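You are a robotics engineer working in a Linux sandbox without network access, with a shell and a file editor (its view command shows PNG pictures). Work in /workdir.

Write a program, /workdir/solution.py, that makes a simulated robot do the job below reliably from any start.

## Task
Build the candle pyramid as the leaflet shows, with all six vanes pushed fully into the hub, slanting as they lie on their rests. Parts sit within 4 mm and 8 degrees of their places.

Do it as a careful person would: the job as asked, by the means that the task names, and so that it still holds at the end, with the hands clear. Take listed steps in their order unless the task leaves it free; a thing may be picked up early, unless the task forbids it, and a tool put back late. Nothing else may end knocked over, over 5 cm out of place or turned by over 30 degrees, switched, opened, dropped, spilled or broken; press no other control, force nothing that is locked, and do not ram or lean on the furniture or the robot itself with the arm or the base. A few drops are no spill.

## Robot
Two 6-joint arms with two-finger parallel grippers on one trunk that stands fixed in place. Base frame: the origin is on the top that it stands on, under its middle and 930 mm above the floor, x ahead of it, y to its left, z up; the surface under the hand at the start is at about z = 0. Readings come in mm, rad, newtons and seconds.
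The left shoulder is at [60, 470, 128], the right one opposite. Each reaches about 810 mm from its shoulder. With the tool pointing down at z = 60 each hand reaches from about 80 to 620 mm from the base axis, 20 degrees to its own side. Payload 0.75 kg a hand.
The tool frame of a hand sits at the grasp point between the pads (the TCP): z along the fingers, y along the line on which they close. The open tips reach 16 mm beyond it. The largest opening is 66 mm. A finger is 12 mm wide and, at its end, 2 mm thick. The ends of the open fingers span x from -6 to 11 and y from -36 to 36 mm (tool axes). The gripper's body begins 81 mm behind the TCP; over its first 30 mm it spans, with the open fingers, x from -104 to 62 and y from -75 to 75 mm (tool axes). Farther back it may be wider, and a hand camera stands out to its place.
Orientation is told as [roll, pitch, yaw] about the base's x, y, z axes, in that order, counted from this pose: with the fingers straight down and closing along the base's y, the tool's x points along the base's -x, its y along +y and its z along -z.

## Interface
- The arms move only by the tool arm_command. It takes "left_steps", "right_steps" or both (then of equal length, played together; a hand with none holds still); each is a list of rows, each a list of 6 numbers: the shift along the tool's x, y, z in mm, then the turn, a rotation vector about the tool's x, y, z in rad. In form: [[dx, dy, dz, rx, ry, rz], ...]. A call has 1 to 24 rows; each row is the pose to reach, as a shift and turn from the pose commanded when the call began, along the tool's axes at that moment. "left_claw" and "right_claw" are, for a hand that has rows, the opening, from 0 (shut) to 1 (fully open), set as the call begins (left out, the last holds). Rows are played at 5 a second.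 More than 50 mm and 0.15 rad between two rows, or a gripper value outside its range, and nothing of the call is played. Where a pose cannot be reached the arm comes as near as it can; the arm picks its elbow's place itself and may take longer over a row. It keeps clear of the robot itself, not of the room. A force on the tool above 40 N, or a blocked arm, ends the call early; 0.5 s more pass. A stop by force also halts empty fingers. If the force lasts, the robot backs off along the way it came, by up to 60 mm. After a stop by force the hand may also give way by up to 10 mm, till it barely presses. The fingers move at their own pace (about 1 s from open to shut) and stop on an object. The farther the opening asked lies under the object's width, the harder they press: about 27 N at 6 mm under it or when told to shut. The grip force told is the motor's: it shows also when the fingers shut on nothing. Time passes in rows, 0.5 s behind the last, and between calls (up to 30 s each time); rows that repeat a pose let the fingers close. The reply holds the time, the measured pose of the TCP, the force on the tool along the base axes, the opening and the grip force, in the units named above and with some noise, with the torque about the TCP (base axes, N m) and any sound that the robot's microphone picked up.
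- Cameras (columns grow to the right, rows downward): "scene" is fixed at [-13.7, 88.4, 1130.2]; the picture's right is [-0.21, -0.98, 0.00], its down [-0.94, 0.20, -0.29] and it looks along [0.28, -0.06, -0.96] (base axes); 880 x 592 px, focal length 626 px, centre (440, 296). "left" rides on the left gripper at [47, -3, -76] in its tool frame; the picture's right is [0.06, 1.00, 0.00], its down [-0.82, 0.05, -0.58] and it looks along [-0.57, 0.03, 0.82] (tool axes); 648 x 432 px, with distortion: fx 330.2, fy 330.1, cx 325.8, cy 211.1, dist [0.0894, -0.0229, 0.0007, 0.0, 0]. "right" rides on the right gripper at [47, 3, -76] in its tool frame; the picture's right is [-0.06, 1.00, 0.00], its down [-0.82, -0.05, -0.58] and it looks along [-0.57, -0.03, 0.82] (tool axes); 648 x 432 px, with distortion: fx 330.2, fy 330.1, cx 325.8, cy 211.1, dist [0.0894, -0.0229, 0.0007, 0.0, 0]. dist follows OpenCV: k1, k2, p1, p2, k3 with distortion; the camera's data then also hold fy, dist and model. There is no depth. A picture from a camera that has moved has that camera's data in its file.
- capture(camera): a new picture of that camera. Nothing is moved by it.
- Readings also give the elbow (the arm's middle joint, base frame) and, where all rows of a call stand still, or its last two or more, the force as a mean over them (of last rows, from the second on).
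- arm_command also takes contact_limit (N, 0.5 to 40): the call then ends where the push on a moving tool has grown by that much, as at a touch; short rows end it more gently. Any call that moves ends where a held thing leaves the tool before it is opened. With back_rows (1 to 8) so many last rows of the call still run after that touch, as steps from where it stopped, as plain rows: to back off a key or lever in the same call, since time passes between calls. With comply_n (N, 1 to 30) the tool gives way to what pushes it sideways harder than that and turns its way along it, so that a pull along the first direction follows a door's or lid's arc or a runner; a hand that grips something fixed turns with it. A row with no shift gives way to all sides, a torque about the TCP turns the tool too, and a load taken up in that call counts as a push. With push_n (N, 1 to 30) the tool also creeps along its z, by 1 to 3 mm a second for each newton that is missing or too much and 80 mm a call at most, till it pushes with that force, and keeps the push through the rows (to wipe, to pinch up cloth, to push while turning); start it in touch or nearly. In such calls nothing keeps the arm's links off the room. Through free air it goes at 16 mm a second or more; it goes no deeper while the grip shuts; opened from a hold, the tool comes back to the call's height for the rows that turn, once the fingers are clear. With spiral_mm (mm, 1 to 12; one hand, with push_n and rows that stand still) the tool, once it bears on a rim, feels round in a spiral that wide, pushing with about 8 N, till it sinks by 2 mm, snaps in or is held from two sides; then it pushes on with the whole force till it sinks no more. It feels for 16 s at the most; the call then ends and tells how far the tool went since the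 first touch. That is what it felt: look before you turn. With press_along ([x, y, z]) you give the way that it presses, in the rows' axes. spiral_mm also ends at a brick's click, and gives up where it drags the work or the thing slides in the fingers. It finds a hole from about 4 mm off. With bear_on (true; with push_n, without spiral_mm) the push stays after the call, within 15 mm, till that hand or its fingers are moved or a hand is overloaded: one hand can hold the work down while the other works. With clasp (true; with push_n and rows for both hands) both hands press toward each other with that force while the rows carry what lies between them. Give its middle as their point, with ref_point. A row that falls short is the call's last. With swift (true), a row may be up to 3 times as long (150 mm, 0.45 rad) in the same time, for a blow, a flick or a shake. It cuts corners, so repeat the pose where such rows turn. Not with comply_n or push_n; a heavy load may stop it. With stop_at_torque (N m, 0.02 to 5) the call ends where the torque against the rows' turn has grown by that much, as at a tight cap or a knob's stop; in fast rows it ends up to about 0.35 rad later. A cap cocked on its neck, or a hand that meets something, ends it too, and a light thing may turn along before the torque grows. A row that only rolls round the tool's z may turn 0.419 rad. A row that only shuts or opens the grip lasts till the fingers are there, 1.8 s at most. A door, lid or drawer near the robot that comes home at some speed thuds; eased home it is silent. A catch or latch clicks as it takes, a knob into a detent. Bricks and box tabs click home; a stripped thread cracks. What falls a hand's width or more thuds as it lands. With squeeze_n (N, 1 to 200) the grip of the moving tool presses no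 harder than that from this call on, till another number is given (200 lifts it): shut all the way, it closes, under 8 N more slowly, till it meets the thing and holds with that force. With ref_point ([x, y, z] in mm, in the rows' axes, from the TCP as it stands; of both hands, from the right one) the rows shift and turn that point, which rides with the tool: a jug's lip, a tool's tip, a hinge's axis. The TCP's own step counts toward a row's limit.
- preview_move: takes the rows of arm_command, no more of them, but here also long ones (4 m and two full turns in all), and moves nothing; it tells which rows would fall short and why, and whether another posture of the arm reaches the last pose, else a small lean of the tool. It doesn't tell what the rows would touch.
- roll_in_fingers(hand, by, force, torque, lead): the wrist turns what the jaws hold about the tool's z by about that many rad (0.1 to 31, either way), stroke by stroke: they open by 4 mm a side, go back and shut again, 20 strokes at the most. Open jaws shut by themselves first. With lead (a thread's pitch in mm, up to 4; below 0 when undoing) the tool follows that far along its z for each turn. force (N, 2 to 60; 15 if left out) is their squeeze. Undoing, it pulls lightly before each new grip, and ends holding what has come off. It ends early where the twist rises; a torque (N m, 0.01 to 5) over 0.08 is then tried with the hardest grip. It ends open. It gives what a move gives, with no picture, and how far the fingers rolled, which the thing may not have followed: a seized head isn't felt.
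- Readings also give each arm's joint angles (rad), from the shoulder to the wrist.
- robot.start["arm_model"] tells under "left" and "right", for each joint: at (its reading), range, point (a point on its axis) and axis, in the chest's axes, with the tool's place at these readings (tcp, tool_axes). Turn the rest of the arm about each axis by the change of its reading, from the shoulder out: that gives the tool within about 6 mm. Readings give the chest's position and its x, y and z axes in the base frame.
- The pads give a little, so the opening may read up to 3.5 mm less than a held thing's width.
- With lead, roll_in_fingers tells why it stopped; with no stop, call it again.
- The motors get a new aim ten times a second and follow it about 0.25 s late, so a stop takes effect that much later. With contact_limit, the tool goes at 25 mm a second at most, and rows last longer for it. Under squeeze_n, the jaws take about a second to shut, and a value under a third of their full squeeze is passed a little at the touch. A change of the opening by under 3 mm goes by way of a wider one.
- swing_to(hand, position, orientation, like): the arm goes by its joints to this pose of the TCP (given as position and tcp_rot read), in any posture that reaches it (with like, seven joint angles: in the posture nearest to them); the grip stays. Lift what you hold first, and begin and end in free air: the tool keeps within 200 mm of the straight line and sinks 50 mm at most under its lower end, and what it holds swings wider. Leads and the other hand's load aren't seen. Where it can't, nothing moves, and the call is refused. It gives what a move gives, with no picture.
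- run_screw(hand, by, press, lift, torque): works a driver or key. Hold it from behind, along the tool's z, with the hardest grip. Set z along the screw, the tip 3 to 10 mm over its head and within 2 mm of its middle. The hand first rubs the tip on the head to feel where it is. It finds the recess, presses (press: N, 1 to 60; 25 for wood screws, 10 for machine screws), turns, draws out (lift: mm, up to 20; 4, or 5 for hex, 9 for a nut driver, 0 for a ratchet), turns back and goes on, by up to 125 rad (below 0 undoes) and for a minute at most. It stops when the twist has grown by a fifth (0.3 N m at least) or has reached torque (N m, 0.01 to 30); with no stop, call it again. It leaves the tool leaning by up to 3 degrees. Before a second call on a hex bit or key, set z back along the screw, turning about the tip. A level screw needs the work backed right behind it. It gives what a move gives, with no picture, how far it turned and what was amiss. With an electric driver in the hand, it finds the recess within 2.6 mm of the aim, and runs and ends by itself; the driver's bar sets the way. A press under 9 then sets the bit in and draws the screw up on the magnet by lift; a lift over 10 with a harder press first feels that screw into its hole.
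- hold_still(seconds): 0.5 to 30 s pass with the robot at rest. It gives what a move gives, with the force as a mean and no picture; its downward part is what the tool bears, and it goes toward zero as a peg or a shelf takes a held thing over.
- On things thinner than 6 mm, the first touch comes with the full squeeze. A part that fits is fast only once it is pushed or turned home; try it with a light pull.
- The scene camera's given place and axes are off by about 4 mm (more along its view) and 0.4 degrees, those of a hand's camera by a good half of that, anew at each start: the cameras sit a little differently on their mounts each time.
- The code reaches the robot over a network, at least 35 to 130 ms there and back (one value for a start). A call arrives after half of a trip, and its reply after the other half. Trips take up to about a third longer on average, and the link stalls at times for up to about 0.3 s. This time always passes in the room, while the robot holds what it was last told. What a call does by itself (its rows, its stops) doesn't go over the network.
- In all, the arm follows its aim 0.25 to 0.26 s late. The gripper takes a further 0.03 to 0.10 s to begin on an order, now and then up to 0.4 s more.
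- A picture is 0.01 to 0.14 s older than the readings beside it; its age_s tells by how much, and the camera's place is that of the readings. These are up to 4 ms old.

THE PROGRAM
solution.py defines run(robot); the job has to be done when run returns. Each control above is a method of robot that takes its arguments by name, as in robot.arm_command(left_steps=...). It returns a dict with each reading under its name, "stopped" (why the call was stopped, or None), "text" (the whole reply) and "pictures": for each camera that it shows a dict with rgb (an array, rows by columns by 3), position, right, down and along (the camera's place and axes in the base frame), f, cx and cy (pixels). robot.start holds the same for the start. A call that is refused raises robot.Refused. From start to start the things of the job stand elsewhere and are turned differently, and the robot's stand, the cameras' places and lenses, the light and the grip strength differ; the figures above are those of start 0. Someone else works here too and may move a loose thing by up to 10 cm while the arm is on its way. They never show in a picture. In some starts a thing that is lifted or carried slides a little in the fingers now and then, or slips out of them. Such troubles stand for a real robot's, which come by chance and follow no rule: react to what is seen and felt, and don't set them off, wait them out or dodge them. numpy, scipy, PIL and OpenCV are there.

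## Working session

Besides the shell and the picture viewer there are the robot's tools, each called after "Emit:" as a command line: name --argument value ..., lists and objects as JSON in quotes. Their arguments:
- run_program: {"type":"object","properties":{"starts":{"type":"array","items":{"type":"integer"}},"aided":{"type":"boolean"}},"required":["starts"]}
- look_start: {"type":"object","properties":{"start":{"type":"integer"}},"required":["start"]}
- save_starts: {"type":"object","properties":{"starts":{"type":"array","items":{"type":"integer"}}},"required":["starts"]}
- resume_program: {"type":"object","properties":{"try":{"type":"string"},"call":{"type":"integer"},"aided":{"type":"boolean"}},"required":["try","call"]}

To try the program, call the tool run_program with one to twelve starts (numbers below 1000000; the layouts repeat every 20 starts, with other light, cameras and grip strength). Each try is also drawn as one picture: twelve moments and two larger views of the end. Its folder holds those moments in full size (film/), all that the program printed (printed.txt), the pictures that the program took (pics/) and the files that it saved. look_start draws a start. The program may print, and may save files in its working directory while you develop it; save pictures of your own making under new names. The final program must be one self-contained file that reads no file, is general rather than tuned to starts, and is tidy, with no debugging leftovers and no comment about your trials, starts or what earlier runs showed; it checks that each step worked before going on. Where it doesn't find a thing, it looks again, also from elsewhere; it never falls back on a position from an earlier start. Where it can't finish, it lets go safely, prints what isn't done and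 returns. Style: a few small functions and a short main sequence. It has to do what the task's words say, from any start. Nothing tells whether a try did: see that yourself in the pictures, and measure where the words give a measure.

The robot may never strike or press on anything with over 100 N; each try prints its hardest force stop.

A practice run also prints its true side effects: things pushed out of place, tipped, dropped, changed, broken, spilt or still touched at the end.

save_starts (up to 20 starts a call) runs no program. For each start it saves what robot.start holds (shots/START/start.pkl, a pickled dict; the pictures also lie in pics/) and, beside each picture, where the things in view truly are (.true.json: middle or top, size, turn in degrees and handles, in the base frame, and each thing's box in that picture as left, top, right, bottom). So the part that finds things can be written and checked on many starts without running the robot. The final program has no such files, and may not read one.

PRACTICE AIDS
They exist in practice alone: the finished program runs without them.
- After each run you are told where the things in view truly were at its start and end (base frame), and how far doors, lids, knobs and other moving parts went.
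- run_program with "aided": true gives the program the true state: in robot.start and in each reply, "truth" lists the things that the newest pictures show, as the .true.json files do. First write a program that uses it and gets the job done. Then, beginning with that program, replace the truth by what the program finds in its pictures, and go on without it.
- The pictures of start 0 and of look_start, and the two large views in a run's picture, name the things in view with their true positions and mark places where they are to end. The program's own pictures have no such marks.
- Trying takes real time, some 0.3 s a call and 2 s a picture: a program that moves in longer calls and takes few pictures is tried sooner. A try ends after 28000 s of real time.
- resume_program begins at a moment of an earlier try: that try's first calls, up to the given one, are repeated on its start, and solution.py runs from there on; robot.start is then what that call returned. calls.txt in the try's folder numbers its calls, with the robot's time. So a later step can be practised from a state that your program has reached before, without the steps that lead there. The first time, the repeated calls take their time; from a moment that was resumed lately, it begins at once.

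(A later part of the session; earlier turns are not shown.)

```bash
cd /workdir; cat src/i_hands.py
```

```text
# ---------------------------------------------------------------- finding a part and taking it

SURVEY = ((0, 150, 350, 60, 60), (60, 200, 300, 55, 0), (0, 80, 280, 40, 80), (-60, 220, 300, 60, 130),
          (30, 260, 300, 75, 50))           # x, y, distance, dip and azimuth of views of the left half


def look_around(bench, arm, views, done=lambda: False):
    """Look over the arm's half of the table and note the lost parts that show."""
    for x, y, distance, dip, azimuth in views:
        if done():
            break
        with contextlib.suppress(Failed):
            points = np.array([[x, y * arm.side, 30.0]])
            go(bench, arm, viewpoint(bench, arm, points, distance, dip, rad(-arm.side * azimuth)))
            spot_lost(bench, look(bench, [arm]).views[0])
    park(bench, arm)


def search(bench, part):
    """Look for a lost part with the scene camera, then with each hand."""
    for arm in bench.arms:
        park(bench, arm)
    scene = scene_view(bench)
    if not (part.kind is VANE and bench.hub.fitted and find_in_socket(bench, scene, part)):
        spot_lost(bench, scene)
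    for arm in bench.arms:
        if not part.found:
            look_around(bench, arm, SURVEY, lambda: part.found)
    if not part.found:
        raise Failed(f'the {part.kind.name} was not found')


def examine(bench, part):
    """Look at a roughly known part from close by, and from a second side if need be; returns the views."""
    views, azimuth = [], None
    for dip in (60, 50):
        points = part.middle() + np.array([0 * Z, 12 * X, -12 * X, 12 * Y, -12 * Y])
        arm = bench.left if points[0, 1] > 60 else bench.right
        go(bench, arm, viewpoint(bench, arm, points, 140 + 1.6 * part.kind.radius, dip, across=azimuth))
        views += look(bench, [arm]).views
        azimuth = heading(views[-1].world()[:3, 2])
        if identify(bench, views, part) and norm(part.middle() - points[0]) < 130:
            if part is bench.turntable:
                find_turn(bench, part, views)
            return views
        part.found = True
    part.lose()
    raise Failed(f'the {part.kind.name} is not where it was seen')


def close_in(arm, T):
    """Take the open fingers to a grasp, making up for what the arm falls short by."""
    nudge = np.zeros(3)
    for back, tolerance in ((14, 0), (0, 1.8), (0, 2.2), (0, 0)):
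        arm.move(shifted(backed(T, back), nudge), 8.0)
        miss = apply(arm.tool(), PAD) - apply(backed(T, back), PAD)
        if norm(miss) < tolerance:
            break
        nudge -= 0.7 * miss


def take_hold(bench, arm, part, grip, views=()):
    """Shut the fingers on a part, after a last look that it is still there."""
    go(bench, arm, backed(part.world() @ grip, 55))
    part.sure = False
    if not borne_out(look(bench, [arm], {part: part.spread(2.5, 4)}, views).first_view(), part):
        raise Failed(f'the {part.kind.name} is not as it was seen')
    arm.grip(reach_for(bench, arm, part, part.world() @ grip)[1])
    try:
        close_in(arm, part.world() @ grip)
        arm.grip(0)
        if abs(arm.width + 1.3 - part.kind.width) > 3.5:
            raise Failed(f'the fingers shut to {arm.width:.1f} mm on the {part.kind.name}')
    except Failed:
        let_go(arm, part)
        raise
    part.ride(arm.hand)
    part.T[1, 3] -= apply(part.T, apply(grip, PAD))[1]
    arm.held, part.fitted = part, False


def lift(arm):
    axis = arm.held.world()[:3, 2]
    arm.move(shifted(arm.tool(), 18 * (axis if axis[2] > 0.85 else Z) + 17 * Z), 12.0)


def let_go(arm, part):
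    """Ease the arm, open the fingers and draw them back."""
    arm.ease()
    if arm.held:
        part.ride(None)
    arm.held = None
    arm.grip(max(part.kind.width + 12, 30))
    arm.move(backed(arm.tool(), 45), 20.0)
    arm.grip(FULL_OPENING)


def lay_down(bench, arm, place):
    part = arm.held
    seat = seat_for(bench, arm, place)
    if seat is None:
        raise Failed(f'no place to lay the {part.kind.name} down')
    go(bench, arm, place.short_of(seat, 32) @ inv(part.T))
    look(bench, [arm], {part: part.spread(2, 4)})
    close_in(arm, place.short_of(seat, 0.5) @ inv(part.T))
    let_go(arm, part)


def put_aside(bench, arm):
    """Lay the part down; a round one is rolled so that the fingers point down."""
    part = arm.held
    if part.kind.round:
        part.lying = min((part.lying @ rot(rad(a) * Z) for a in range(0, 360, 15)), key=lambda R: R[2] @ part.T[2, :3])
    seats, costs = resting_poses(bench, part)
    lay_down(bench, arm, Place(bench.mat, seats, 0, -part.lying[2], costs))


def pick(bench, part, place, arms, views):
    """Grip the part with the hand that can best put it in its place, laying it down once if it lies awkwardly."""
    part.lying = {PILLAR: rot(np.pi / 2 * Y), VANE: np.eye(3), CROSS: np.eye(3)}.get(part.kind, part.world()[:3, :3])
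    cost, arm, grip = best_grasp(bench, part, place, arms)
    stage = staging(bench, part, place, arms) if cost > AWKWARD and part.parent is None else None
    _, helper, first_grip = best_grasp(bench, part, stage, bench.arms) if stage else (None, None, None)
    if first_grip is not None:
        take_hold(bench, helper, part, first_grip, views)
        lift(helper)
        lay_down(bench, helper, stage)
        views = examine(bench, part)
        cost, arm, grip = best_grasp(bench, part, place, arms)
    if grip is None:
        part.sure = False
        raise Failed(f'no grasp for the {part.kind.name}')
    take_hold(bench, arm, part, grip, views)
    return arm


# ---------------------------------------------------------------- putting a part in

HOME = 1.0          # a part counts as home when it is seen to be no more than this short of its seat


class Insertion:
    """One hand puts its part in a place while the other hand's camera watches from the side."""

    stroke = 5.0        # how far the first stroke goes in
    bite = 3.0          # how far the tip has to be in before it is worth pushing again
    patience = 4        # how often a part that sticks is pushed again
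    relief = 0.0        # how far a tip that is barely in is lifted off the rim that it bears on

    def __init__(self, bench, arm, place):
        self.bench, self.arm, self.part, self.place = bench, arm, arm.held, place
        self.seat, self.nudge = self.seat_in(place), np.zeros(3)

    def seat_in(self, place):
        seat = seat_for(self.bench, self.arm, place)
        if seat is None:
            raise Failed(f'no way to put the {self.part.kind.name} in as it is held')
        return seat

    def lead(self, distance):
        """The part's pose on its way in, with its tip this far in front of the hole."""
        return self.place.short_of(self.seat, self.place.depth + distance)

    def tool_for(self, T):
        return shifted(T, self.nudge) @ inv(self.part.T)

    def move_to(self, short, pace=3.0, rise=0.0):
        self.arm.move(self.tool_for(shifted(self.place.short_of(self.seat, short), rise * Z)), pace)

    def doubts(self, shift, tilt, sway):
        part, holder = self.part, self.place.holder
        doubts = {part: part.spread(shift, tilt, apply(inv(part.T), PAD) if self.arm.held else None)}
        if isinstance(holder, Part):
            doubts[holder] = holder.spread(sway, [1.5, 1.5, 5])
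        return doubts

    def seen(self, fit):
        return borne_out(fit, self.part) and (self.place.holder is self.bench.base or borne_out(fit, self.place.holder))

    def measure(self, shift, tilt):
        """See how the part sits in the fingers, and how its holder stands."""
        part, holder = self.part, self.place.holder
        for widen in (1, 2):
            before = part.T
            fit = look(self.bench, self.bench.arms, self.doubts(shift * widen, tilt * widen, 0.8))
            seen, part_seen = self.seen(fit), borne_out(fit, part)
            if not part_seen:
                part.T = before
            slid = fit.support(part)[0] < 0.55 and find_in_hand(part, fit)
            if part.kind is SINGER or part_seen and not seen:
                find_turn(self.bench, holder, fit.views)
            if seen and not slid:
                return
        raise Failed(f'the {part.kind.name} was not seen in front of its hole')

    def depth_check(self):
        """See how far the part is short of its seat, and off its hole, while it presses on a holder that may give way."""
        holder, rest = self.place.holder, self.place.holder.T
        seen = self.seen(peek(self.bench, self.doubts(0.8, 1.5, 3.0)))
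        short, aside, _ = self.place.shortfall(self.seat, self.part)
        miss = np.clip((self.part.world() - self.place.short_of(self.seat, short))[:3, 3], -1.5, 1.5)
        holder.T = rest @ turn(seen * offset(rest, holder.T)[5] * Z)
        return short if seen and aside < 3.5 else np.inf, seen * miss

    def run_in(self, distance):
        """Run up to this distance from the hole; in free air, learn from the miss."""
        goal = self.lead(distance)
        self.arm.run_up(self.tool_for(goal), unit(self.lead(0)[:3, 3] - self.lead(1)[:3, 3]))
        if distance > 0:
            self.nudge -= 0.5 * (self.part.world()[:3, 3] - goal[:3, 3])

    def push_on(self, short, rise=0.0):
        """Push in steps while the part gives, easing off where it sticks; returns the least shortfall seen."""
        depth, stalls = self.place.depth, 0
        while HOME < short < depth - 0.3 and stalls < self.patience:
            barely = short > depth - 3
            self.move_to(max(short - (4.5 if barely else 8), -2), rise=barely * rise + stalls * self.relief)
            before, short = short, min(short, self.depth_check()[0])
            if short > depth - self.bite:
                break
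            if short > before - 1:
                stalls += 1
                self.move_to(short + 0.5, rise=stalls * self.relief)
        return short

    def enter(self):
        """Stroke the tip into the hole, aiming anew after each miss; returns how far it stays short."""
        go(self.bench, self.arm, self.tool_for(self.lead(32)))
        self.measure(2, 4)
        self.run_in(12)
        self.run_in(4)
        for _ in range(7):
            self.measure(1, 2)
            self.seat_in(self.place.only(self.seat))
            self.run_in(-self.stroke)
            short, miss = self.depth_check()
            short = self.push_on(short, self.relief * np.clip(0.8 - 1.5 * miss[2], 0.4, 1.6))
            if short < self.place.depth - 5.5:
                return short
            self.nudge -= 0.5 * miss
            self.move_to(self.place.depth + 7, 8.0, 5 * self.relief)
        raise Failed(f'the {self.part.kind.name} does not go into its hole')

    def run(self):
        """Put the part in, let go, and see that it stays in its hole."""
        part, place = self.part, self.place
        home = self.tool_for(place.poses[self.seat])
        points = np.array([place.short_of(self.seat, place.depth + distance)[:3, 3] for distance in (1, 10, 25, 40)])
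        watch(self.bench, self.arm, [home, backed(home, 45), self.tool_for(self.lead(35))], points, part.kind.width + 12)
        inside = place.entered(part) is not None
        short = self.push_on(place.shortfall(self.seat, part)[0]) if inside else self.enter()
        let_go(self.arm, part)
        part.T = place.short_of(self.seat, short)
        if not self.stays():
            raise Failed(f'the {part.kind.name} is not home in its seat')

    def stays(self):
        self.part.sure = borne_out(look(self.bench, self.bench.arms, self.doubts(1.5, 3, 1.0)), self.part)
        return judge(self.part, self.place)


class ShaftInsertion(Insertion):
    """The cross and the hub go over the tip of the shaft, which leans a little."""

    def lead(self, distance):
        lean = apply(self.bench.turntable.world(), SHAFT_LENGTH * Z) - self.bench.base.T[:3, 3]
        return shifted(super().lead(distance), lean * [1, 1, 0])

    def doubts(self, shift, tilt, sway):
        turntable = self.bench.turntable
        return {**super().doubts(shift, tilt, sway), turntable: turntable.spread(0.2, [0.8, 0.8, 5], 0 * Z)}


class VaneInsertion(Insertion):
    """A socket has no chamfer: the stem comes in from above at a slant, so that its lower edge drops in first."""

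    stroke, bite, patience, relief = 3.5, 1.0, 2, 1.2

    def lead(self, distance):
        return super().lead(distance) @ pose((1.3 * distance + 3.8) * Z, rot(rad(5) * Y))

    def stays(self):
        """The hub may swing as the fingers open; a vane that is not quite home is pressed in later."""
        self.part.ride(self.bench.hub)
        recheck(self.bench, self.bench.riders(self.bench.hub)[1:])
        return self.part.parent is self.bench.hub


def judge(part, place):
    """Note whether a part that has been let go sits in its hole, and whether it is home or still is."""
    seat = place.entered(part) if part.sure else None
    part.ride(None if seat is None else place.holder)
    slack = min(0.3 + part.setbacks / 3, 1) if part.kind is VANE and not part.fitted else 1.2
    part.fitted = False
    if seat is not None:
        short = place.shortfall(seat, part)[0]
        part.T[:3, 3] = apply(place.seats[seat], -short * place.way)
        part.fitted = short < HOME + slack
    return part.fitted
```

```bash
cd /workdir; cat src/j_job.py; cat dev/x_drop.py; cat dev/debug.py
```

```text
# ---------------------------------------------------------------- the job

def survey(bench):
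    """Find the mat and the loose parts, and learn where the hands truly are."""
    find_mat(bench)
    for arm in bench.arms:
        park(bench, arm)
    find_mat(bench)
    spot_lost(bench, scene_view(bench))
    for arm in bench.arms:
        calibrate_camera(bench.robot, arm)
        look_around(bench, arm, SURVEY)


def turn_to_face(bench, direction):
    """The turn of the hub that brings a direction round to where the right arm puts vanes in best."""
    shoulder = (bench.stand.T @ bench.right.shoulder)[:3, 3] - bench.base.T[:3, 3]
    return wrap(heading(shoulder) - rad(8) - heading(direction))


def facing_costs(bench, poses, holes):
    """A cost for how far from the right arm the nearest of so many holes round each pose faces."""
    return np.array([(wrap(turn_to_face(bench, T[:3, 0]), 2 * np.pi / holes) / 0.35) ** 2 for T in poses])


def place_for(bench, part):
    base, turntable, hub = bench.base, bench.turntable, bench.hub
    others = [p for p in bench.parts if p.kind is part.kind and p is not part]
    if part.kind is TURNTABLE:
        seats = turned_about(pose(SHAFT_FOOT * Z), 24)
        return Place(base, seats, BEARING_TOP - SHAFT_FOOT, costs=facing_costs(bench, seats, 3))
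    if part.kind is SINGER:
        holes = free_seats(turntable, [pose(hole - SINGER_PEG * Z) for hole in SINGER_HOLES], others)
        seats = [T for hole in holes for T in turned_about(hole, 24)]
        return Place(turntable, seats, SINGER_PEG)
    if part.kind is PILLAR:
        holes = free_seats(base, [pose(hole + PILLAR_FOOT * Z) for hole in PILLAR_HOLES], others)
        seats = [T for hole in holes for T in turned_about(hole, 24)]
        return Place(base, seats, PILLAR_PEG, costs=np.repeat(np.arange(len(holes)) * 3.0, 24))
    if part.kind is CROSS:
        seats = turned_about(pose(CROSS_FOOT * Z, rot(np.pi / 4 * Z)), 4)
        return Place(base, seats, SHAFT_FOOT + SHAFT_LENGTH - CROSS_FOOT)
    if part.kind is HUB:
        seats = turned_about(pose(HUB_FOOT * Z), 24)
        return Place(base, seats, SHAFT_FOOT + SHAFT_LENGTH - HUB_FOOT, costs=facing_costs(bench, seats, 6))
    seats = free_seats(hub, SOCKETS, others)
    return Place(hub, seats, SOCKET_DEPTH, -X, facing_costs(bench, hub.world() @ seats, 1))


def free_hand(bench, arm):
    """Leave the part in the hole that it is well into, or else lay it down."""
    part, place = arm.held, place_for(bench, arm.held)
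    seat = place.entered(part)
    if seat is not None and place.shortfall(seat, part)[0] < place.depth - 4:
        let_go(arm, part)
    else:
        put_aside(bench, arm)
    part.sure = False


def fit_part(bench, part):
    """Find a part, grip it and put it in; one that sits in its hole already is only pushed home."""
    arm, views = next((arm for arm in bench.arms if arm.held is part), None), []
    if arm and (part.setbacks % 3 == 0 or seat_for(bench, arm, place_for(bench, part)) is None):
        free_hand(bench, arm)
        arm = None
    if not arm and part.kind is SINGER:
        find_turn(bench, bench.turntable, [scene_view(bench)] + look(bench, bench.arms).views)
    if not part.found:
        search(bench, part)
    if part.parent is bench.hub:
        return
    if not arm and not part.sure:
        views = examine(bench, part)
    at_hub = part.kind is VANE and not arm and norm(part.world()[:3, 3] - bench.hub.middle()) < HUB_FLAT + 3
    if at_hub:
        find_turn(bench, bench.hub, views)
    place = place_for(bench, part)
    seat = place.entered(part)
    if seat is not None:
        place = place.only(seat)
    if not arm:
        if judge(part, place) or part.parent is bench.hub:
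            return
        if at_hub:
            part.sure = False
            raise Failed('a vane is at the hub but in no free socket')
        arm = pick(bench, part, place, [bench.right] if part.kind is VANE else bench.arms, views)
        if seat is None:
            lift(arm)
    {VANE: VaneInsertion, CROSS: ShaftInsertion, HUB: ShaftInsertion}.get(part.kind, Insertion)(bench, arm, place).run()


def play(part):
    """How far a part may have shifted in its hole."""
    if part.kind is not VANE:
        return part.spread([0.4, 0.4, 2], 1.5, 0 * Z)
    return part.spread([2, 0.4, 0.4], 1.5, 0 * Z) if part.fitted else part.spread([3.5, 0.4, 0.4], [1.5, 4, 2], 0 * Z)


def recheck(bench, group):
    """Look with both hands whether these parts, all in their holes on one holder, are home."""
    holder, before = group[0].parent, [p.T for p in group]
    doubts = {holder: holder.spread(1, [2, 2, 6])} if isinstance(holder, Part) else {}
    doubts.update({p: play(p) for p in group})
    fit = look(bench, bench.arms, doubts)
    if holder in doubts and fit.support(*group)[0] < 0.5:
        for part, T in zip(group, before):
            part.T = T
        find_turn(bench, holder, fit.views)
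        fit = look(bench, bench.arms, doubts)
    for part, T in zip(group, before):
        part.sure = not missing(fit, part)
        if part.sure and not borne_out(fit, part):
            part.T = T
        judge(part, place_for(bench, part))


def inspect(bench, group):
    """See that none of a group's parts has been shifted while the others went in."""
    points = np.array([p.middle() for p in group])
    for arm in bench.arms:
        others = ghost(bench.other(arm), bench.other(arm).tool())
        go(bench, arm, viewpoint(bench, arm, points, 260, 55, avoid=others))
    recheck(bench, group)


def hover(bench, vane, poses):
    """Bring the right hand over the first of the poses, see how the vane stands, and shut the fingers."""
    arm = bench.right
    points = apply(vane.world(), np.outer([16, 30, 50], X))
    watch(bench, arm, [*poses, *(backed(T, 45) for T in poses)], points, FULL_OPENING)
    go(bench, arm, backed(poses[0], 50))
    recheck(bench, bench.riders(bench.hub)[1:])
    if vane.parent is not bench.hub:
        raise Failed('a vane was not seen in its socket')
    arm.grip(0)


def withdraw(bench, T):
    bench.right.move(T, 8.0)
    bench.right.move(backed(T, 50), 20.0)
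    bench.right.grip(FULL_OPENING)
    recheck(bench, bench.riders(bench.hub)[1:])


def facing(bench, vane, angle=0.0):
    """Level axes at the foot of the shaft, with x so far round from the vane."""
    return shifted(turn((heading(vane.world()[:3, 0]) + angle) * Z), bench.base.T[:3, 3])


def press_home(bench, vane):
    """Push a vane in with a finger at its outer end, lifting that end on the way lest the stem jam."""
    def stroke():
        x, _, z = apply(inv(facing(bench, vane)) @ vane.world(), VANE_LENGTH * X)
        home, high = apply(SOCKETS[0], VANE_LENGTH * X)[0], max(z + 6, HUB_FOOT + SOCKET_HEIGHT + 9)
        return [facing(bench, vane) @ pose([out, 0, up], tool_axes(180, 35)) @ pose([9, 0, 4])
                for out, up in ((x + 20, z - 2), (x + 3, z - 1), (home - 4, high), (home + 20, high))]

    hover(bench, vane, stroke())
    start, touch, end, clear = stroke()
    for T, pace in ((start, 12.0), (touch, 6.0), (end, 4.0)):
        bench.right.move(T, pace)
    vane.T = min(SOCKETS, key=lambda T: norm(offset(T, vane.T)[3:])) @ turn(rad(3) * Y)
    withdraw(bench, clear)
    if not vane.fitted:
        raise Failed('a vane is not fully in after a push')


def turn_rotor(bench, vane):
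    """Turn the hub with a fingertip at the side of a vane, till the next socket faces the right arm."""
    def finger(angle):
        return facing(bench, vane, angle) @ grasp([88, 0, HUB_FOOT], 180, 20, 0, 0)

    def arc():
        angle = turn_to_face(bench, vane.world()[:3, 0]) - np.pi / 3
        return angle, [finger(a) for a in np.linspace(rad(33), angle + rad(14.5), 9)]

    hover(bench, vane, arc()[1][::4])
    angle, poses = arc()
    bench.right.move(poses[0], 12.0)
    bench.right.follow(bench.right.reach(poses), 5.0)
    bench.hub.T = turn(angle * Z) @ bench.hub.T
    withdraw(bench, finger(rad(25)))
    if facing_vane(bench) is vane:
        raise Failed('the hub did not turn')


def facing_vane(bench):
    """The vane, if any, in the socket that faces the right arm."""
    socket = min(bench.hub.world() @ SOCKETS, key=lambda T: abs(turn_to_face(bench, T[:3, 0])))
    return next((p for p in bench.riders(bench.hub)[1:] if p.world()[:3, 0] @ socket[:3, 0] > 0.9), None)


def next_step(bench, group):
    """What to do next, and with which part: one in hand or in doubt comes first, then a lost or a lying one."""
    loose = [p for p in group if not p.fitted and p.parent is not bench.hub]
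    urgent = [p for p in loose if p.parent or p.found and not p.sure]
    vane = facing_vane(bench) if group is bench.vanes else None
    if not urgent and vane:
        return turn_rotor if vane.fitted else press_home, vane
    held = [arm.held for arm in bench.arms if arm.held]
    return fit_part, min(held or urgent or loose, key=lambda p: (p.setbacks // 2, p.found, p.world()[2, 2] > 0.5))


def regroup(bench):
    """After a setback, shun the present postures, and open the empty hands so that their cameras see all."""
    for arm in bench.arms:
        arm.mishaps.append(arm.q)
        if not arm.held and arm.width < FULL_OPENING - 10:
            with contextlib.suppress(Failed):
                park(bench, arm)
                arm.grip(FULL_OPENING)


def fit_group(bench, group):
    for _ in range(6 * len(group) + 4):
        if all(p.fitted for p in group):
            return
        act, part = next_step(bench, group)
        try:
            act(bench, part)
            for arm in bench.arms:
                arm.mishaps.clear()
            if len(group) > 1 and all(p.fitted for p in group):
                inspect(bench, group)
        except Failed as problem:
            print('Setback:', problem)
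            part.setbacks += 1
            regroup(bench)
    if not all(p.fitted for p in group):
        raise Failed(f'the {group[0].kind.name} step could not be finished')


def build(bench):
    for group in ([bench.turntable], bench.singers, bench.pillars, [bench.cross], [bench.hub], bench.vanes):
        fit_group(bench, group)


def finish(bench):
    """Lay down what is still held, take the hands clear and say what is not done."""
    for arm in bench.arms:
        try:
            if arm.held:
                free_hand(bench, arm)
            park(bench, arm)
        except Failed as problem:
            print('While clearing the hands:', problem)
    missing = collections.Counter(p.kind.name for p in bench.parts if not p.fitted)
    print('Not in place: ' + ', '.join(f'{n} x {name}' for name, n in missing.items()) if missing else 'The pyramid is built.')


def run(robot):
    bench = Bench(robot)
    try:
        survey(bench)
        build(bench)
    except Exception as problem:
        print('Stopped:', problem)
    finish(bench)
DROP={}; RNG=[None]
_go=go
def go(bench,arm,T,make_way=True):
    p=arm.held
    if p is None or DROP.get(p.kind.name) is None: return _go(bench,arm,T,make_way)
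    DROP[p.kind.name]-=1
    if DROP[p.kind.name]>=0: return _go(bench,arm,T,make_way)
    del DROP[p.kind.name]
    path=route(bench,arm,arm.reach(T))
    if path: arm.follow(path[:max(1,int(len(path)*RNG[0].uniform(.1,.95)))],48.)
    print('swing DROP',p.kind.name,p.middle().round(0))
    arm.grip(p.kind.width+10)
    F=bench.robot.r.b if type(bench.robot.r).__name__=='Fake' else None
    if F:
        f=F.parts[bench.parts.index(p)]; f.ride(None); R=f.kind.lies[-1] if f.kind is not VANE else rot(rad(-30)*X)
        f.T=pose([-200,RNG[0].uniform(-250,250),-((f.shape.skin-f.kind.middle)@R[2]).min()],R)@pose(-f.kind.middle)
    arm.grip(0)
_tr2=turn_rotor
def turn_rotor(bench,part):
    _tr2(bench,part)
    if DROP.get('forget') is not None and sum(v.fitted for v in bench.vanes)>DROP['forget']:
        del DROP['forget']; v=[v for v in bench.vanes if v.fitted][0]; v.lose(); v.setbacks=-1; print('swing FORGET')
_run2=run
def run(robot):
    RNG[0]=r=np.random.default_rng(int(abs(robot.start['pictures']['scene']['position'][0])*1000))
    n=dict(turntable=1,singer=3,pillar=4,cross=1,hub=1,vane=6)
    for k in r.choice(list(n),3,replace=False,p=[.15,.17,.17,.13,.13,.25]): DROP[str(k)]=int(r.integers(n[k]))
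    if r.random()<.4: DROP['forget']=int(r.integers(1,4))
    if type(robot).__name__=='Fake': DROP.update(turntable=0,pillar=1,vane=1,forget=2)
    print('swing PLAN',DROP)
    _run2(robot)

# ---- development hooks
_print=print; LOGFILE=[]
def print(*a):
    if not LOGFILE: LOGFILE.append(open('log.txt','w'))
    _print(*a,file=LOGFILE[0],flush=True)
    if str(a[0]).startswith(('Stopped','Not in','The pyr')): _print(*a)
LOG=dict(follow=[],calls=[]); NLOOK=[0]; NCALL=[0]; NOW=[0.]
def fmt(T): return '%s tilt%.1f yaw%.1f'%(T[:3,3].round(1),angle_between(T[:3,2],Z),deg(heading(T[:3,0])))
def desc(T): return 'az%.0f lean%.0f %s'%(deg(heading(T[:3,2])),angle_between(T[:3,2],-Z),'up' if T[2,0]>0 else 'dn')
class Spy:
    def __init__(s,r): s.r=r; s.start=r.start; s.Refused=r.Refused
    def __getattr__(s,n):
        def f(**k):
            NCALL[0]+=1
            r=getattr(s.r,n)(**k)
            if r.get('time'): NOW[0]=r['time']
            extra=[l for l in r['text'].split('\n') if l and not l.startswith(('time','left_','right_','chest','stops so far')) and 'joints allow a turn' not in l] if n!='capture' else []
            if r.get('stopped') or extra: print('  ! call',NCALL[0],n,r.get('stopped'),extra)
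            return r
        return f
_look=look
def look(bench,arms,doubts=None,earlier=()):
    t=time.process_time(); before=[a.tool() for a in arms]; P0={p:p.T.copy() for p in doubts or {}}
    NLOOK[0]+=1; pickle.dump(dict(state=get_state(bench),call=NCALL[0],arms=[a.name for a in arms],doubts=[(bench.parts.index(p),r) for p,r in (doubts or {}).items()]),open('K%03d.pkl'%NLOOK[0],'wb'))
    fit=_look(bench,arms,doubts,earlier)
    s=' look%d c%d t%.0f'%(NLOOK[0],NCALL[0],NOW[0])
    for a,T in zip(arms,before):
        o=offset(T,a.tool()); s+=' %s %.1fmm %.2fd'%(a.name[0],norm(o[:3]),deg(norm(o[3:])))
    s+=' marks %.2f/%d'%fit.support(*bench.landmarks())+' base %.2f'%fit.support(bench.base)[0]
    for p,T in P0.items():
        o=offset(T,p.T); s+=' | %s %.2f/%d d%.1f,%.1f %s'%(p.kind.name,*fit.support(p),norm(o[:3]),deg(norm(o[3:])),fmt(p.world()))
    print(s+' cpu%.1f'%(time.process_time()-t))
    ims=[draw(e) for e in fit.edges[:len(arms)]]
    cv2.imwrite('L%03d.jpg'%NLOOK[0],np.hstack(ims)[...,::-1],[1,90])
    return fit
_peek=peek; LAST=['']
def peek(bench,doubts):
    P0={p:p.world() for p in doubts}
    NLOOK[0]+=1; pickle.dump(dict(state=get_state(bench),call=NCALL[0],arms=['left','right'],doubts=[(bench.parts.index(p),r) for p,r in doubts.items()]),open('K%03d.pkl'%NLOOK[0],'wb'))
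    fit=_peek(bench,doubts)
    LAST[0]=' peek%d c%d t%.0f'%(NLOOK[0],NCALL[0],NOW[0])+''.join(' | %s %.2f/%d d%.1f,%.1f'%(p.kind.name,*fit.support(p),norm(offset(T,p.world())[:3]),deg(norm(offset(T,p.world())[3:]))) for p,T in P0.items())
    cv2.imwrite('L%03d.jpg'%NLOOK[0],np.hstack([draw(e) for e in fit.edges])[...,::-1],[1,90])
    return fit
_dc=Insertion.depth_check
def _depth_check(self):
    sf=self.place.shortfall; got=[]
    self.place.shortfall=lambda k,p:(got.append((sf(k,p),offset(self.place.poses[k],p.world()))),got[-1][0])[1]
    r=_dc(self); del self.place.shortfall
    print(LAST[0],'=> short %.1f aside %.1f'%got[0][0][:2],'rot',deg(got[0][1][3:]).round(1),'off',got[0][1][:3].round(1),'' if r[0]<99 else 'REJECTED'); return r
Insertion.depth_check=_depth_check
_judge=judge
def judge(part,place):
    k=int(np.argmin([s[1]+.2*s[2] for s in [place.shortfall(k,part) for k in range(len(place.seats))]])); r=_judge(part,place)
    print(' judged',part.kind.name,r,'short %.1f aside %.1f turned %.1f'%place.shortfall(k,part)); return r
_ri=Insertion.run_in
def _run_in(self,d):
    _ri(self,d); print('   run_in',d,'miss',(self.part.world()[:3,3]-self.lead(d)[:3,3]).round(1),'nudge',self.nudge.round(1))
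Insertion.run_in=_run_in
_ft=find_turn
def find_turn(bench,h,views):
    y=heading(h.T[:3,0]); _ft(bench,h,views); d=deg(wrap(heading(h.T[:3,0])-y))
    if abs(d)>1.5: print('   holes %s %.1f'%(h.kind.name[:3],d))
_follow=Arm.follow
def follow(self,path,*a,**k):
    q0=self.q; r=_follow(self,path,*a,**k)
    LOG['follow'].append((self.name,NOW[0],q0,np.array(path),self.aim,self.q,self.way.copy(),0,self.force,self.held.kind.name if self.held else None))
    return r
Arm.follow=follow
_bg=best_grasp; QUIET=[0]
def best_grasp(bench,part,place,arms):
    t=time.process_time(); c,arm,g=_bg(bench,part,place,arms)
    if not QUIET[0]: print(' grasp',part.kind.name,arm.name,fmt(part.world()),None if g is None else desc(part.world()@g),'cost %.1f cpu%.1f'%(c,time.process_time()-t))
    return c,arm,g
_stg=staging
def staging(*a):
    QUIET[0]=1; t=time.process_time(); r=_stg(*a); QUIET[0]=0; print(' staging',r and len(r.seats),'cpu%.1f'%(time.process_time()-t)); return r
_grip=Arm.grip
def grip(self,w,**k):
    _grip(self,w,**k)
    if w==0: print('  gripped',self.width)
Arm.grip=grip
_id=identify
def identify(bench,views,part):
    t=time.process_time(); r=_id(bench,views,part); print(' identify',part.kind.name,r,fmt(part.T),'cpu%.1f'%(time.process_time()-t)); return r
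def save_state(bench,tag):
    pickle.dump(get_state(bench),open('S%04d.pkl'%NCALL[0],'wb')); print('== state',tag,'call',NCALL[0],'t%.0f'%NOW[0])
def load_state(bench,f):
    set_state(bench,pickle.load(open(f,'rb'))); NCALL[0]=int(f[-8:-4])
_fp=fit_part
def fit_part(bench,part):
    save_state(bench,'before %s %d'%(part.kind.name,bench.parts.index(part))); return _fp(bench,part)
_ph=press_home; _tr=turn_rotor; _pa=put_aside
def press_home(bench,part):
    save_state(bench,'before press %d'%bench.parts.index(part)); return _ph(bench,part)
def turn_rotor(bench,part):
    save_state(bench,'before rotor %d'%bench.parts.index(part)); _tr(bench,part); print('swing left %.0f'%deg(turn_to_face(bench,part.world()[:3,0])-np.pi/3))
_fb=follow_base
def follow_base(bench,views):
    try: _fb(bench,views)
    finally: print('swing base',fmt(bench.base.T))
def put_aside(bench,arm): print('staging aside'); _pa(bench,arm)
_build=build
def build(bench):
    try: _build(bench)
    except Failed: raise
    except Exception:
        import traceback; print('Trace',traceback.format_exc()); raise
_fih=find_in_hand
def find_in_hand(part,seen):
    T=part.T; r=_fih(part,seen)
    if r: print('swing slid',offset(T,part.T)[:3].round(0),deg(offset(T,part.T)[3:]).round(0))
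    return r
_run=run
def run(robot):
    try:
        robot=Spy(robot)
        if not RESUME: return _run(robot)
        robot.start=dict(robot.start,pictures=pickle.load(open('/workdir/shots/0/start.pkl','rb'))['pictures'])
        if 'left_position' not in robot.start: robot.start.update({k:v for k,v in robot.hold_still(seconds=.5).items() if k!='pictures'})
        bench=Bench(robot); load_state(bench,'/workdir/runs/'+RESUME); resumed(bench)
    finally: pickle.dump(LOG,open('log.pkl','wb'))
def resumed(bench):
    try: build(bench)
    except Failed as e: print('Stopped:',e)
    finish(bench)
_route=route
def route(bench,arm,goal):
    t=time.process_time(); r=_route(bench,arm,goal); t=time.process_time()-t
    if t>1.5: print('  route cpu%.1f'%t)
    if r is None:
        print('no route',arm.name,deg(arm.q),deg(goal),[gap_at(bench,arm,q,20) for q in (arm.q,goal)])
    return r
```

```bash
cd /workdir; export OMP_NUM_THREADS=1; cat dev/bad.sh dev/ev.sh dev/push.py; python3 dev/push.py 021 | tail -30; python3 dev/push.py 019 | tail -5
```

```text
#!/bin/sh
# bad.sh RUN... : only the lines with setbacks, at most N per run
for r in "$@"; do W=${W:-210} dev/ev.sh $r | grep -E '####|<[a-zA-Z]' | grep -vE '^rot.*<swing left -?[0-9]>$|PLAN' | sed -E 's/( [TF]-?[0-9.]+)+//g; s/<swing /</g; s/ cpu[0-9.]+//g; s/<holes [^>]*>//g; s/  +/ /g' | grep -E '####|<' | awk '{k=$0; sub(/^[^:]*:/,"",k); if(!(k in s)){print; s[k]=1}}' | head -${N:-8}; done
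#!/bin/sh
# ev.sh RUN : one line per part, with setbacks and notes
python3 - "$@" <<'P'
import sys,re
for run in sys.argv[1:]:
    print('####',run); out=''; last=None
    for l in open(f'/workdir/runs/{run}/'+('log.txt' if __import__('os').path.exists(f'/workdir/runs/{run}/log.txt') else 'printed.txt')):
        l=l.strip(); m=re.match(r'== state before (\w+) (\d+) call (\d+) t(\d+)',l)
        if m: out+='\n%s%s c%s t%s:'%(m[1][:3],m[2],m[3],m[4])
        elif l.startswith('grasp'): w=l.split(); out+=' '+w[2][0]+('NONE' if 'None' in l else '/'.join(re.findall(r'az\S+|lean\S+| up | dn ',l)).replace(' ',''))
        elif l.startswith('gripped'): out+=' g'+l.split()[1]
        elif l.startswith('peek'): out+=' '+re.search(r'short (\S+)',l)[1]+('!' if 'REJ' in l else '')
        elif l.startswith('run_in -'): out+=' >'
        elif l.startswith('judged'): w=l.split(); out+='' if float(w[6])>30 else ' %s%s'%(w[2][0],w[4])
        elif l.startswith('!'): out+=' !'+re.sub(r"arm_command (None )?|call |out of reach, approached as far as the arm can: row \d+ |\(1 is at the shoulder\)",'',l[2:])[:75]
        elif l.startswith(('Setback','Stopped','Not in','The pyr','While','swing','staging','holes')): out+=' <'+l.replace('Setback: ','')[:50]+'>'
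        elif l.startswith('identify') and 'False' in l: out+=' idF'
    seen=set()
    for l in out.split('\n'):
        if l not in seen: print(l[:int(__import__('os').environ.get('W',420))])
        seen.add(l)
P
import sys,re,glob,numpy as np
rows=[]
for f in sorted(glob.glob('/workdir/runs/%s_*/log.txt'%sys.argv[1])):
    prev=None; first=False
    for l in open(f):
        if 'run_in -' in l: first=True; prev=None; nz=float(re.search(r'nudge \[(.*)\]',l)[1].split()[2]); mz=float(re.search(r'miss \[(.*?)\]',l)[1].split()[2])
        m=re.search(r'peek(\d+).*vane.*hub \S+ d([\d.]+),.*short (\S+) aside (\S+) rot \[(.*?)\] off \[(.*?)\]',l)
        if not m: continue
        r=dict(n=m[1],d=float(m[2]),s=float(m[3]),rot=[float(x) for x in m[5].split()],off=[float(x) for x in m[6].split()])
        if prev and 10.8<prev['s']<13.5: rows.append((prev['off'][2],f.split('/')[-2][-2:],prev,r,nz,mz))
        prev=r if first else None; first=False
for z,run,a,b,nz,mz in sorted(rows,key=lambda r:r[0]):
    print('%s/%-3s z%+.1f y%+.1f roll%+.1f hub%.1f nz%+.1f mz%+.1f  %.1f -> %.1f z%+.1f hub%.1f'%(run,a['n'],z,a['off'][1],a['rot'][0],a['d'],nz,mz,a['s'],b['s'],b['off'][2],b['d']))
19/138 z-0.1 y+0.5 roll+0.9 hub1.8 nz+1.6 mz+0.6  11.0 -> 6.1 z+0.2 hub0.7
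01/107 z+0.1 y+0.2 roll-0.2 hub0.8 nz-0.2 mz+1.2  11.1 -> 6.3 z+0.0 hub0.4
02/129 z+0.1 y-0.2 roll+0.1 hub0.5 nz-0.8 mz+0.5  11.2 -> 9.9 z+0.3 hub1.5
04/147 z+0.3 y-0.1 roll+0.4 hub1.6 nz-0.2 mz-0.0  11.7 -> 7.6 z+0.2 hub0.4
19/159 z+0.3 y+0.3 roll+0.8 hub1.6 nz+1.9 mz+0.8  11.5 -> 7.3 z+0.2 hub0.4
04/127 z+0.4 y-0.3 roll+0.4 hub1.5 nz+0.3 mz+0.5  11.6 -> 7.4 z+0.5 hub0.6
04/137 z+0.5 y-0.5 roll+0.3 hub1.7 nz+0.8 mz+0.9  11.5 -> 8.0 z+0.5 hub0.2
97/131 z+0.3 y-0.3 roll-0.6 hub1.7 nz+0.7 mz+1.3  12.8 -> 12.0 z+0.3 hub2.0
83/132 z+0.5 y+0.2 roll+0.8 hub2.2 nz+0.3 mz+0.8  12.7 -> 12.0 z+0.3 hub3.8
83/126 z+0.6 y+0.1 roll+0.9 hub1.8 nz+0.6 mz+1.2  12.3 -> 10.8 z+0.3 hub3.2
83/135 z+0.6 y-0.1 roll+0.5 hub2.3 nz+0.0 mz+1.0  12.2 -> 11.6 z+0.1 hub4.2
86/103 z+0.7 y-0.2 roll-0.5 hub0.9 nz+0.0 mz+0.6  11.0 -> 7.4 z+0.3 hub1.7
```

```bash
cd /workdir; ls runs | tail -14; cat dev/replay.py; cat dev/state.py dev/tools.py dev/mk.sh
```

```text
021_start107
021_start109
021_start110
021_start111
021_start114
021_start116
021_start118
021_start119
fake
fake0
fake10
fake14
fake2
fake3
"Replay the saved looks of a run offline."
exec(open('/workdir/dev/dv.py').read())
exec(open('/workdir/dev/state.py').read())
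def picfiles(run):
    "call number -> picture file (without ending)"
    calls=[int(l.split()[0]) for l in open(f'/workdir/runs/{run}/calls.txt') if 'capture' in l]
    fs=sorted((f[:-4] for f in glob.glob(f'/workdir/runs/{run}/pics/*.png') if not os.path.basename(f).startswith('000')),key=lambda f:int(os.path.basename(f).split('_')[0]))
    return dict(zip(calls[::-1],fs[::-1]))
def picture(run,call):
    f=picfiles(run)[call]; p=json.load(open(f+'.json')); p['rgb']=cv2.imread(f+'.png')[...,::-1]; return p
class Tape:
    def __init__(s,run,call): s.start=pickle.load(open('/workdir/shots/0/start.pkl','rb')); s.call=call; s.run=run
    def capture(s,camera):
        s.call+=1; assert picfiles(s.run)[s.call].endswith(camera); return dict(pictures={camera:picture(s.run,s.call)})
def restore(run,k):
    K=pickle.load(open(f'/workdir/runs/{run}/K{k:03d}.pkl','rb'))
    b=Bench(Tape(run,K['call'])); set_state(b,K['state'])
    return b,[getattr(b,h) for h in K['arms']],{(b.base if i=='base' else b.parts[i]):r for i,r in K['doubts']}
def zoom(rgb,x,y,w,h,s,gamma=.75):
    im=(255*(np.asarray(rgb)[y:y+h,x:x+w]/255.)**gamma).astype('u1'); return cv2.resize(im,None,fx=s,fy=s,interpolation=cv2.INTER_CUBIC)
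def get_state(bench):
    idx=lambda p: None if p is None else 'base' if p is bench.base else ('hand' if p in [a.hand for a in bench.arms] else bench.parts.index(p))
    return dict(base=bench.base.T,stand=bench.stand.T,scene=bench.scene_error,parts=[dict({k:v for k,v in p.__dict__.items() if k not in ('shape','kind','parent')},parent=idx(p.parent)) for p in bench.parts],
      arms=[dict({k:getattr(a,k) for k in 'error covariance nominal_camera aim adrift way q width'.split()},cam=a.camera.T,held=idx(a.held)) for a in bench.arms])
def set_state(bench,st):
    bench.base.T=st.get('base',pose()); bench.stand.T=st['stand']; bench.scene_error=st['scene']
    for p,x in zip(bench.parts,st['parts']):
        p.__dict__.update(x); p.parent=bench.parts[x['parent']] if isinstance(x['parent'],int) else bench.base if x['parent']=='base' else None
    for a,d in zip(bench.arms,st['arms']):
        d=dict(d); a.camera.T=d.pop('cam'); h=d.pop('held'); a.adrift=d['aim'] is None; a.__dict__.update(d); a.show()
        if h is not None: a.held=bench.parts[h]; a.held.parent=a.hand
import pickle,time,json,glob,os
np.set_printoptions(precision=2,suppress=True,linewidth=170)
BC={s:c for c,ss in {(360,-60):(0,7,18),(310,-10):(1,19),(310,40):(2,3,4,5,8,11,12,16,17),(360,-10):(6,9,10,13),(310,-60):(14,15)}.items() for s in ss}
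def draw(e,scale=1,crop=None):
    im=e.view.rgb.astype('u1'); x0=y0=0
    if crop: x0,y0,x1,y1=crop; im=im[y0:y1,x0:x1]
    im=cv2.resize(im,None,fx=scale,fy=scale,interpolation=cv2.INTER_CUBIC)
    px=e.view.project(e.points()); good=(e.weight>.15)&(abs(e.misses())<1.1) if hasattr(e,'found') else np.ones(len(px),bool)
    for p,g_ in zip(px,good):
        q=(p-[x0,y0]+.5)*scale-.5
        if abs(q).max()<1e4: cv2.circle(im,(int(q[0]*16),int(q[1]*16)),14,(0,255,0) if g_ else (0,80,255),-1,cv2.LINE_AA,4)
    return im
def sheet(ims,out,cols=3):
    h=max(i.shape[0] for i in ims); w=max(i.shape[1] for i in ims)
    W=np.zeros((h*((len(ims)+cols-1)//cols),w*cols,3),'u1')
    for k,i in enumerate(ims): W[k//cols*h:k//cols*h+i.shape[0],k%cols*w:k%cols*w+i.shape[1]]=i
    cv2.imwrite(out,W[...,::-1])
def read_pose(r,h): return pose(r[h+'_position'],Rotation.from_euler('xyz',r[h+'_tcp_rot']).as_matrix()@POINTING_DOWN)
#!/bin/sh
# mk.sh [resume-state] [extra file]: solution.py with development hooks
cd /workdir; (cat src/[a-y]_*.py dev/tools.py dev/state.py; echo "RESUME='$1'"; cat dev/debug.py $2) > solution.py; python3 -m py_compile solution.py
```

```bash
cd /workdir; W=330 dev/ev.sh 021_start110 | head -12; grep -n -B12 -A8 "call 109" runs/021_start110/log.txt | cut -c1-260; sed -n 104,112p runs/021_start110/calls.txt | cut -c1-200
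```

```text
#### 021_start110
 <swing PLAN {'singer': 0, 'hub': 0, 'pillar': 3}>
tur0 c35 t51: laz-170/lean10/dn g5.1 > 12.0 > 12.0 > 4.1 0.3 T0.1
sin2 c77 t108: lNONE <staging 16 cpu15.6> raz-179/lean32/dn g18.7 <swing DROP singer [ -78. -376.   83.]> <the singer left the fingers>
sin3 c96 t164: raz46/lean21/up !109 stopped in row 1 (right hand): the force on the tool passed its limit a <the right arm was stopped: stopped in row 1 (right>
sin3 c115 t188: raz90/lean31/dn g18.6 > 8.9 > 3.1 0.7 T0.6
sin4 c154 t240: laz-60/lean35/dn g18.9 > 4.2 0.6 T0.3
sin2 c189 t295: raz135/lean29/up g18.8 > 3.6! > 5.3 0.2 T0.2 T0.4 T0.4 T0.4
pil5 c235 t360: laz-165/lean35/dn g18.4 > 3.2 0.2 T0.2
pil6 c263 t407: laz-105/lean35/dn g18.2 > 10.2 9.6 > 9.8 6.2 0.5 T0.3
pil7 c302 t450: laz75/lean35/dn g18.4 > 9.4 3.0 -0.0 T0.2
pil8 c333 t496: laz15/lean25/dn g18.5 <swing DROP pillar [  2. 138. 119.]> g18.7 <swing slid [  1.   0. -21.] [ 0. -1.  0.]> <swing slid [  2.   1. -18.] [ 1. -2.  0.]> <the pillar was not seen in front of its hole>
41- grasp singer right [-165.8 -366.3    9.5] tilt87.9 yaw-179.6 az-179 lean32 dn cost 22.2 cpu3.6
42- look24 c85 t144 r 1.3mm 0.09d marks 0.63/109 base 0.00 | singer 0.74/253 d0.3,1.9 [-166.  -366.1    9.6] tilt89.4 yaw178.0 cpu0.3
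43-  gripped 18.7
44-swing DROP singer [ -78. -376.   83.]
45-Setback: the singer left the fingers
46-== state before singer 3 call 96 t164
47- look25 c99 t164 l 5.1mm 0.41d r 0.5mm 0.14d marks 0.83/615 base 0.94 cpu0.3
48- look26 c101 t167 r 0.3mm 0.06d marks 0.46/86 base 0.00 cpu0.1
49- identify singer True [ 133.9 -389.3    7.1] tilt76.3 yaw-100.5 cpu0.7
50- judged singer False short -29.9 aside 391.3 turned 76.3
51- grasp singer right [ 133.9 -389.3    7.1] tilt76.3 yaw-100.5 az46 lean21 up cost 2.3 cpu1.6
52- look27 c103 t173 r 3.4mm 0.16d marks 0.46/146 base 0.00 | singer 0.63/204 d3.4,10.7 [ 134.1 -386.     6.3] tilt85.5 yaw-111.2 cpu0.3
53:  ! call 109 arm_command stopped in row 1 (right hand): the force on the tool passed its limit at 40 N (the readings are from after the stop); the commanded pose is now the measured one ['stopped in row 1 (right hand): the force on the tool passed its limit
54-Setback: the right arm was stopped: stopped in row 1 (right hand): the force on the tool passed its limit at 40 N (the readings are from after the stop); the commanded pose is now the measured one
55-== state before singer 3 call 115 t188
56- look28 c118 t188 l 0.7mm 0.18d r 0.4mm 0.18d marks 0.86/584 base 0.95 cpu0.3
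57- look29 c120 t192 r 1.2mm 0.20d marks 0.31/55 base 0.00 cpu0.1
58- identify singer True [ 137.7 -387.1    9. ] tilt85.5 yaw-111.4 cpu0.7
59- judged singer False short -27.2 aside 389.8 turned 85.2
60- grasp singer right [ 137.7 -387.1    9. ] tilt85.5 yaw-111.4 az90 lean31 dn cost 3.7 cpu2.2
61- look30 c122 t198 r 0.9mm 0.19d marks 0.65/347 base 0.92 | singer 0.75/262 d1.6,6.0 [ 137.7 -387.3   10.6] tilt91.2 yaw143.4 cpu0.4
104 174.9 s arm_command
105 177.5 s arm_command
106 178.6 s arm_command
107 179.6 s arm_command
108 180.8 s arm_command
109 181.7 s arm_command
110 183.2 s hold_still
111 184.0 s swing_to
112 184.8 s arm_command
```

```bash
cd /workdir; W=330 dev/ev.sh 021_start119 | head -22;  W=330 dev/ev.sh 019_start90 | head -5
```

```text
#### 021_start119
 <swing PLAN {'turntable': 0, 'vane': 3, 'cross': 0}>
tur0 c35 t49: laz-161/lean10/dn g4.4 <the turntable left the fingers> !45 stopped in row 12 (left hand): the held thing left the tool; the command
tur0 c46 t73: raz60/lean58/dn <the turntable is not as it was seen>
tur0 c58 t98: laz175/lean16/dn g5.3 <swing DROP turntable [-40. 169.  94.]> <the turntable left the fingers>
tur0 c76 t144: raz83/lean38/dn g5.1 > 6.8 0.4 T0.1
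sin2 c109 t197: lNONE <staging 16 cpu14.0> laz-178/lean0/dn g18.4 laz-27/lean44/up g18.7 > 8.8 > 8.8 > 8.5 4.0 0.1 T0.3
sin3 c175 t313: raz165/lean36/dn g18.3 > 9.2 > 2.5 0.5 T0.3
sin4 c213 t361: raz135/lean35/dn g18.7 > 9.6! <swing slid [1. 1. 0.] [ 0. -0. -0.]> > 8.6 8.6 > 8.5 8.2 > 8.3 8.1 > 9.2 > 8.3 5.9 0.6 T0.4 T0.3 T0.2 T0.1
pil5 c293 t446: laz-165/lean35/dn g18.0 > 9.5 5.3 0.1 T-0.0
pil6 c323 t493: laz-105/lean35/dn g18.2 > 8.4 1.7 0.2 T0.2
pil7 c353 t536: laz90/lean35/dn g18.5 > 9.4 7.5 0.5 T0.0
pil8 c384 t581: laz30/lean25/dn g18.4 <swing slid [ 0. -1.  1.] [-0.  0.  0.]> <swing slid [ 0.  0. -1.] [ 0. -0.  0.]> <the pillar was not seen in front of its hole>
pil8 c401 t608: > 5.5 -0.2 T0.2 T0.2 T0.4 T0.1 T0.2
cro9 c425 t649: laz45/lean25/dn g25.5 <swing DROP cross [131. 136. 222.]> !435 ['heard: thud'] <the cross left the fingers>
cro9 c438 t676: laz-80/lean31/dn g25.3 > 35.3 26.6 19.6 13.6 6.2 0.2 T0.1
hub1 c482 t728: raz-44/lean24/dn g14.5 > 11.9 3.8 0.4 T-0.2
van10 c514 t771: raz90/lean20/dn g6.8 > 10.4 3.3 3.0 -0.2 T0.3
rot10 c548 t809: T0.1 g0.0 T0.6 <swing left 1>
van11 c561 t833: raz90/lean20/dn g7.5 > 11.0 6.1 -0.2 T0.8 T0.3
rot11 c591 t872: T0.5 T0.4 g0.0 T1.1 T0.6 <swing left 1>
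van12 c604 t894: raz90/lean20/dn g7.2 > 10.7 10.1 1.9 0.1 T0.6 T1.0 T0.1
#### 019_start90

tur0 c35 t52: laz-170/lean10/dn g5.2 <the turntable left the fingers>
tur0 c47 t83: !48 stopped in row 13 (left hand): the held thing left the tool; the command <the left arm was stopped: stopped in row 13 (left >
tur0 c49 t88: idF idF <the turntable is not where it was seen>
```

```bash
cd /workdir; export OMP_NUM_THREADS=1; python3 - <<'E'
import cv2,numpy as np
ims=[cv2.imread(f'runs/021_start110/L{k:03d}.jpg') for k in (26,27,29,30)]
cv2.imwrite('/tmp/a.png',np.vstack([np.hstack(ims[:2]),np.hstack(ims[2:])]))
E
sed -n 1,25p runs/021_start119/log.txt | cut -c1-330 | tail -12; for r in runs/0{13,14,15,16,17,18,19,21}_*; do grep -H -m1 -A4 'grasp turntable' $r/log.txt 2>/dev/null | tr '\n' ' ' | sed -E 's/runs\/([0-9]+_start[0-9]+)\/log.txt.( grasp turntable [a-z]+).*(az[-0-9]+ lean[0-9]+ ..).*gripped ([0-9.]+)(.*)/\1 \2 \3 g\4 \5/' | grep -E 'held thing|left the' | cut -c1-90; done
```

```text
 identify turntable True [-144.8  217.8   13.2] tilt25.3 yaw157.4 cpu1.0
 judged turntable False short -11.2 aside 262.1 turned 25.8
 grasp turntable left [-144.8  217.8   13.2] tilt25.3 yaw157.4 az-161 lean10 dn cost 0.9 cpu3.2
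 look12 c39 t60 l 2.9mm 0.30d marks 0.86/350 base 1.00 | turntable 0.85/690 d0.6,0.1 [-145.2  217.7   12.7] tilt25.1 yaw157.4 cpu0.4
  gripped 4.4
Setback: the turntable left the fingers
  ! call 45 arm_command stopped in row 12 (left hand): the held thing left the tool; the commanded pose is now the measured one ['stopped in row 12 (left hand): the held thing left the tool; the commanded pose is now the measured one']
== state before turntable 0 call 46 t73
 look13 c52 t81 l 2.4mm 0.25d marks 0.85/179 base 0.00 cpu0.1
 identify turntable True [-116.1  268.7   22.7] tilt22.7 yaw-133.0 cpu0.2
 judged turntable False short -1.7 aside 293.4 turned 22.8
 grasp turntable right [-116.   268.8   22.7] tilt22.7 yaw-133.2 az60 lean58 dn cost 1.1 cpu3.5
019_start90  grasp turntable left az-170 lean10 dn g5.2  runs/019_start90/log.txt-Setback:
021_start118  grasp turntable left az120 lean11 dn g5.3  runs/021_start118/log.txt-swing D
021_start119  grasp turntable left az-161 lean10 dn g4.4  runs/021_start119/log.txt-Setbac
```

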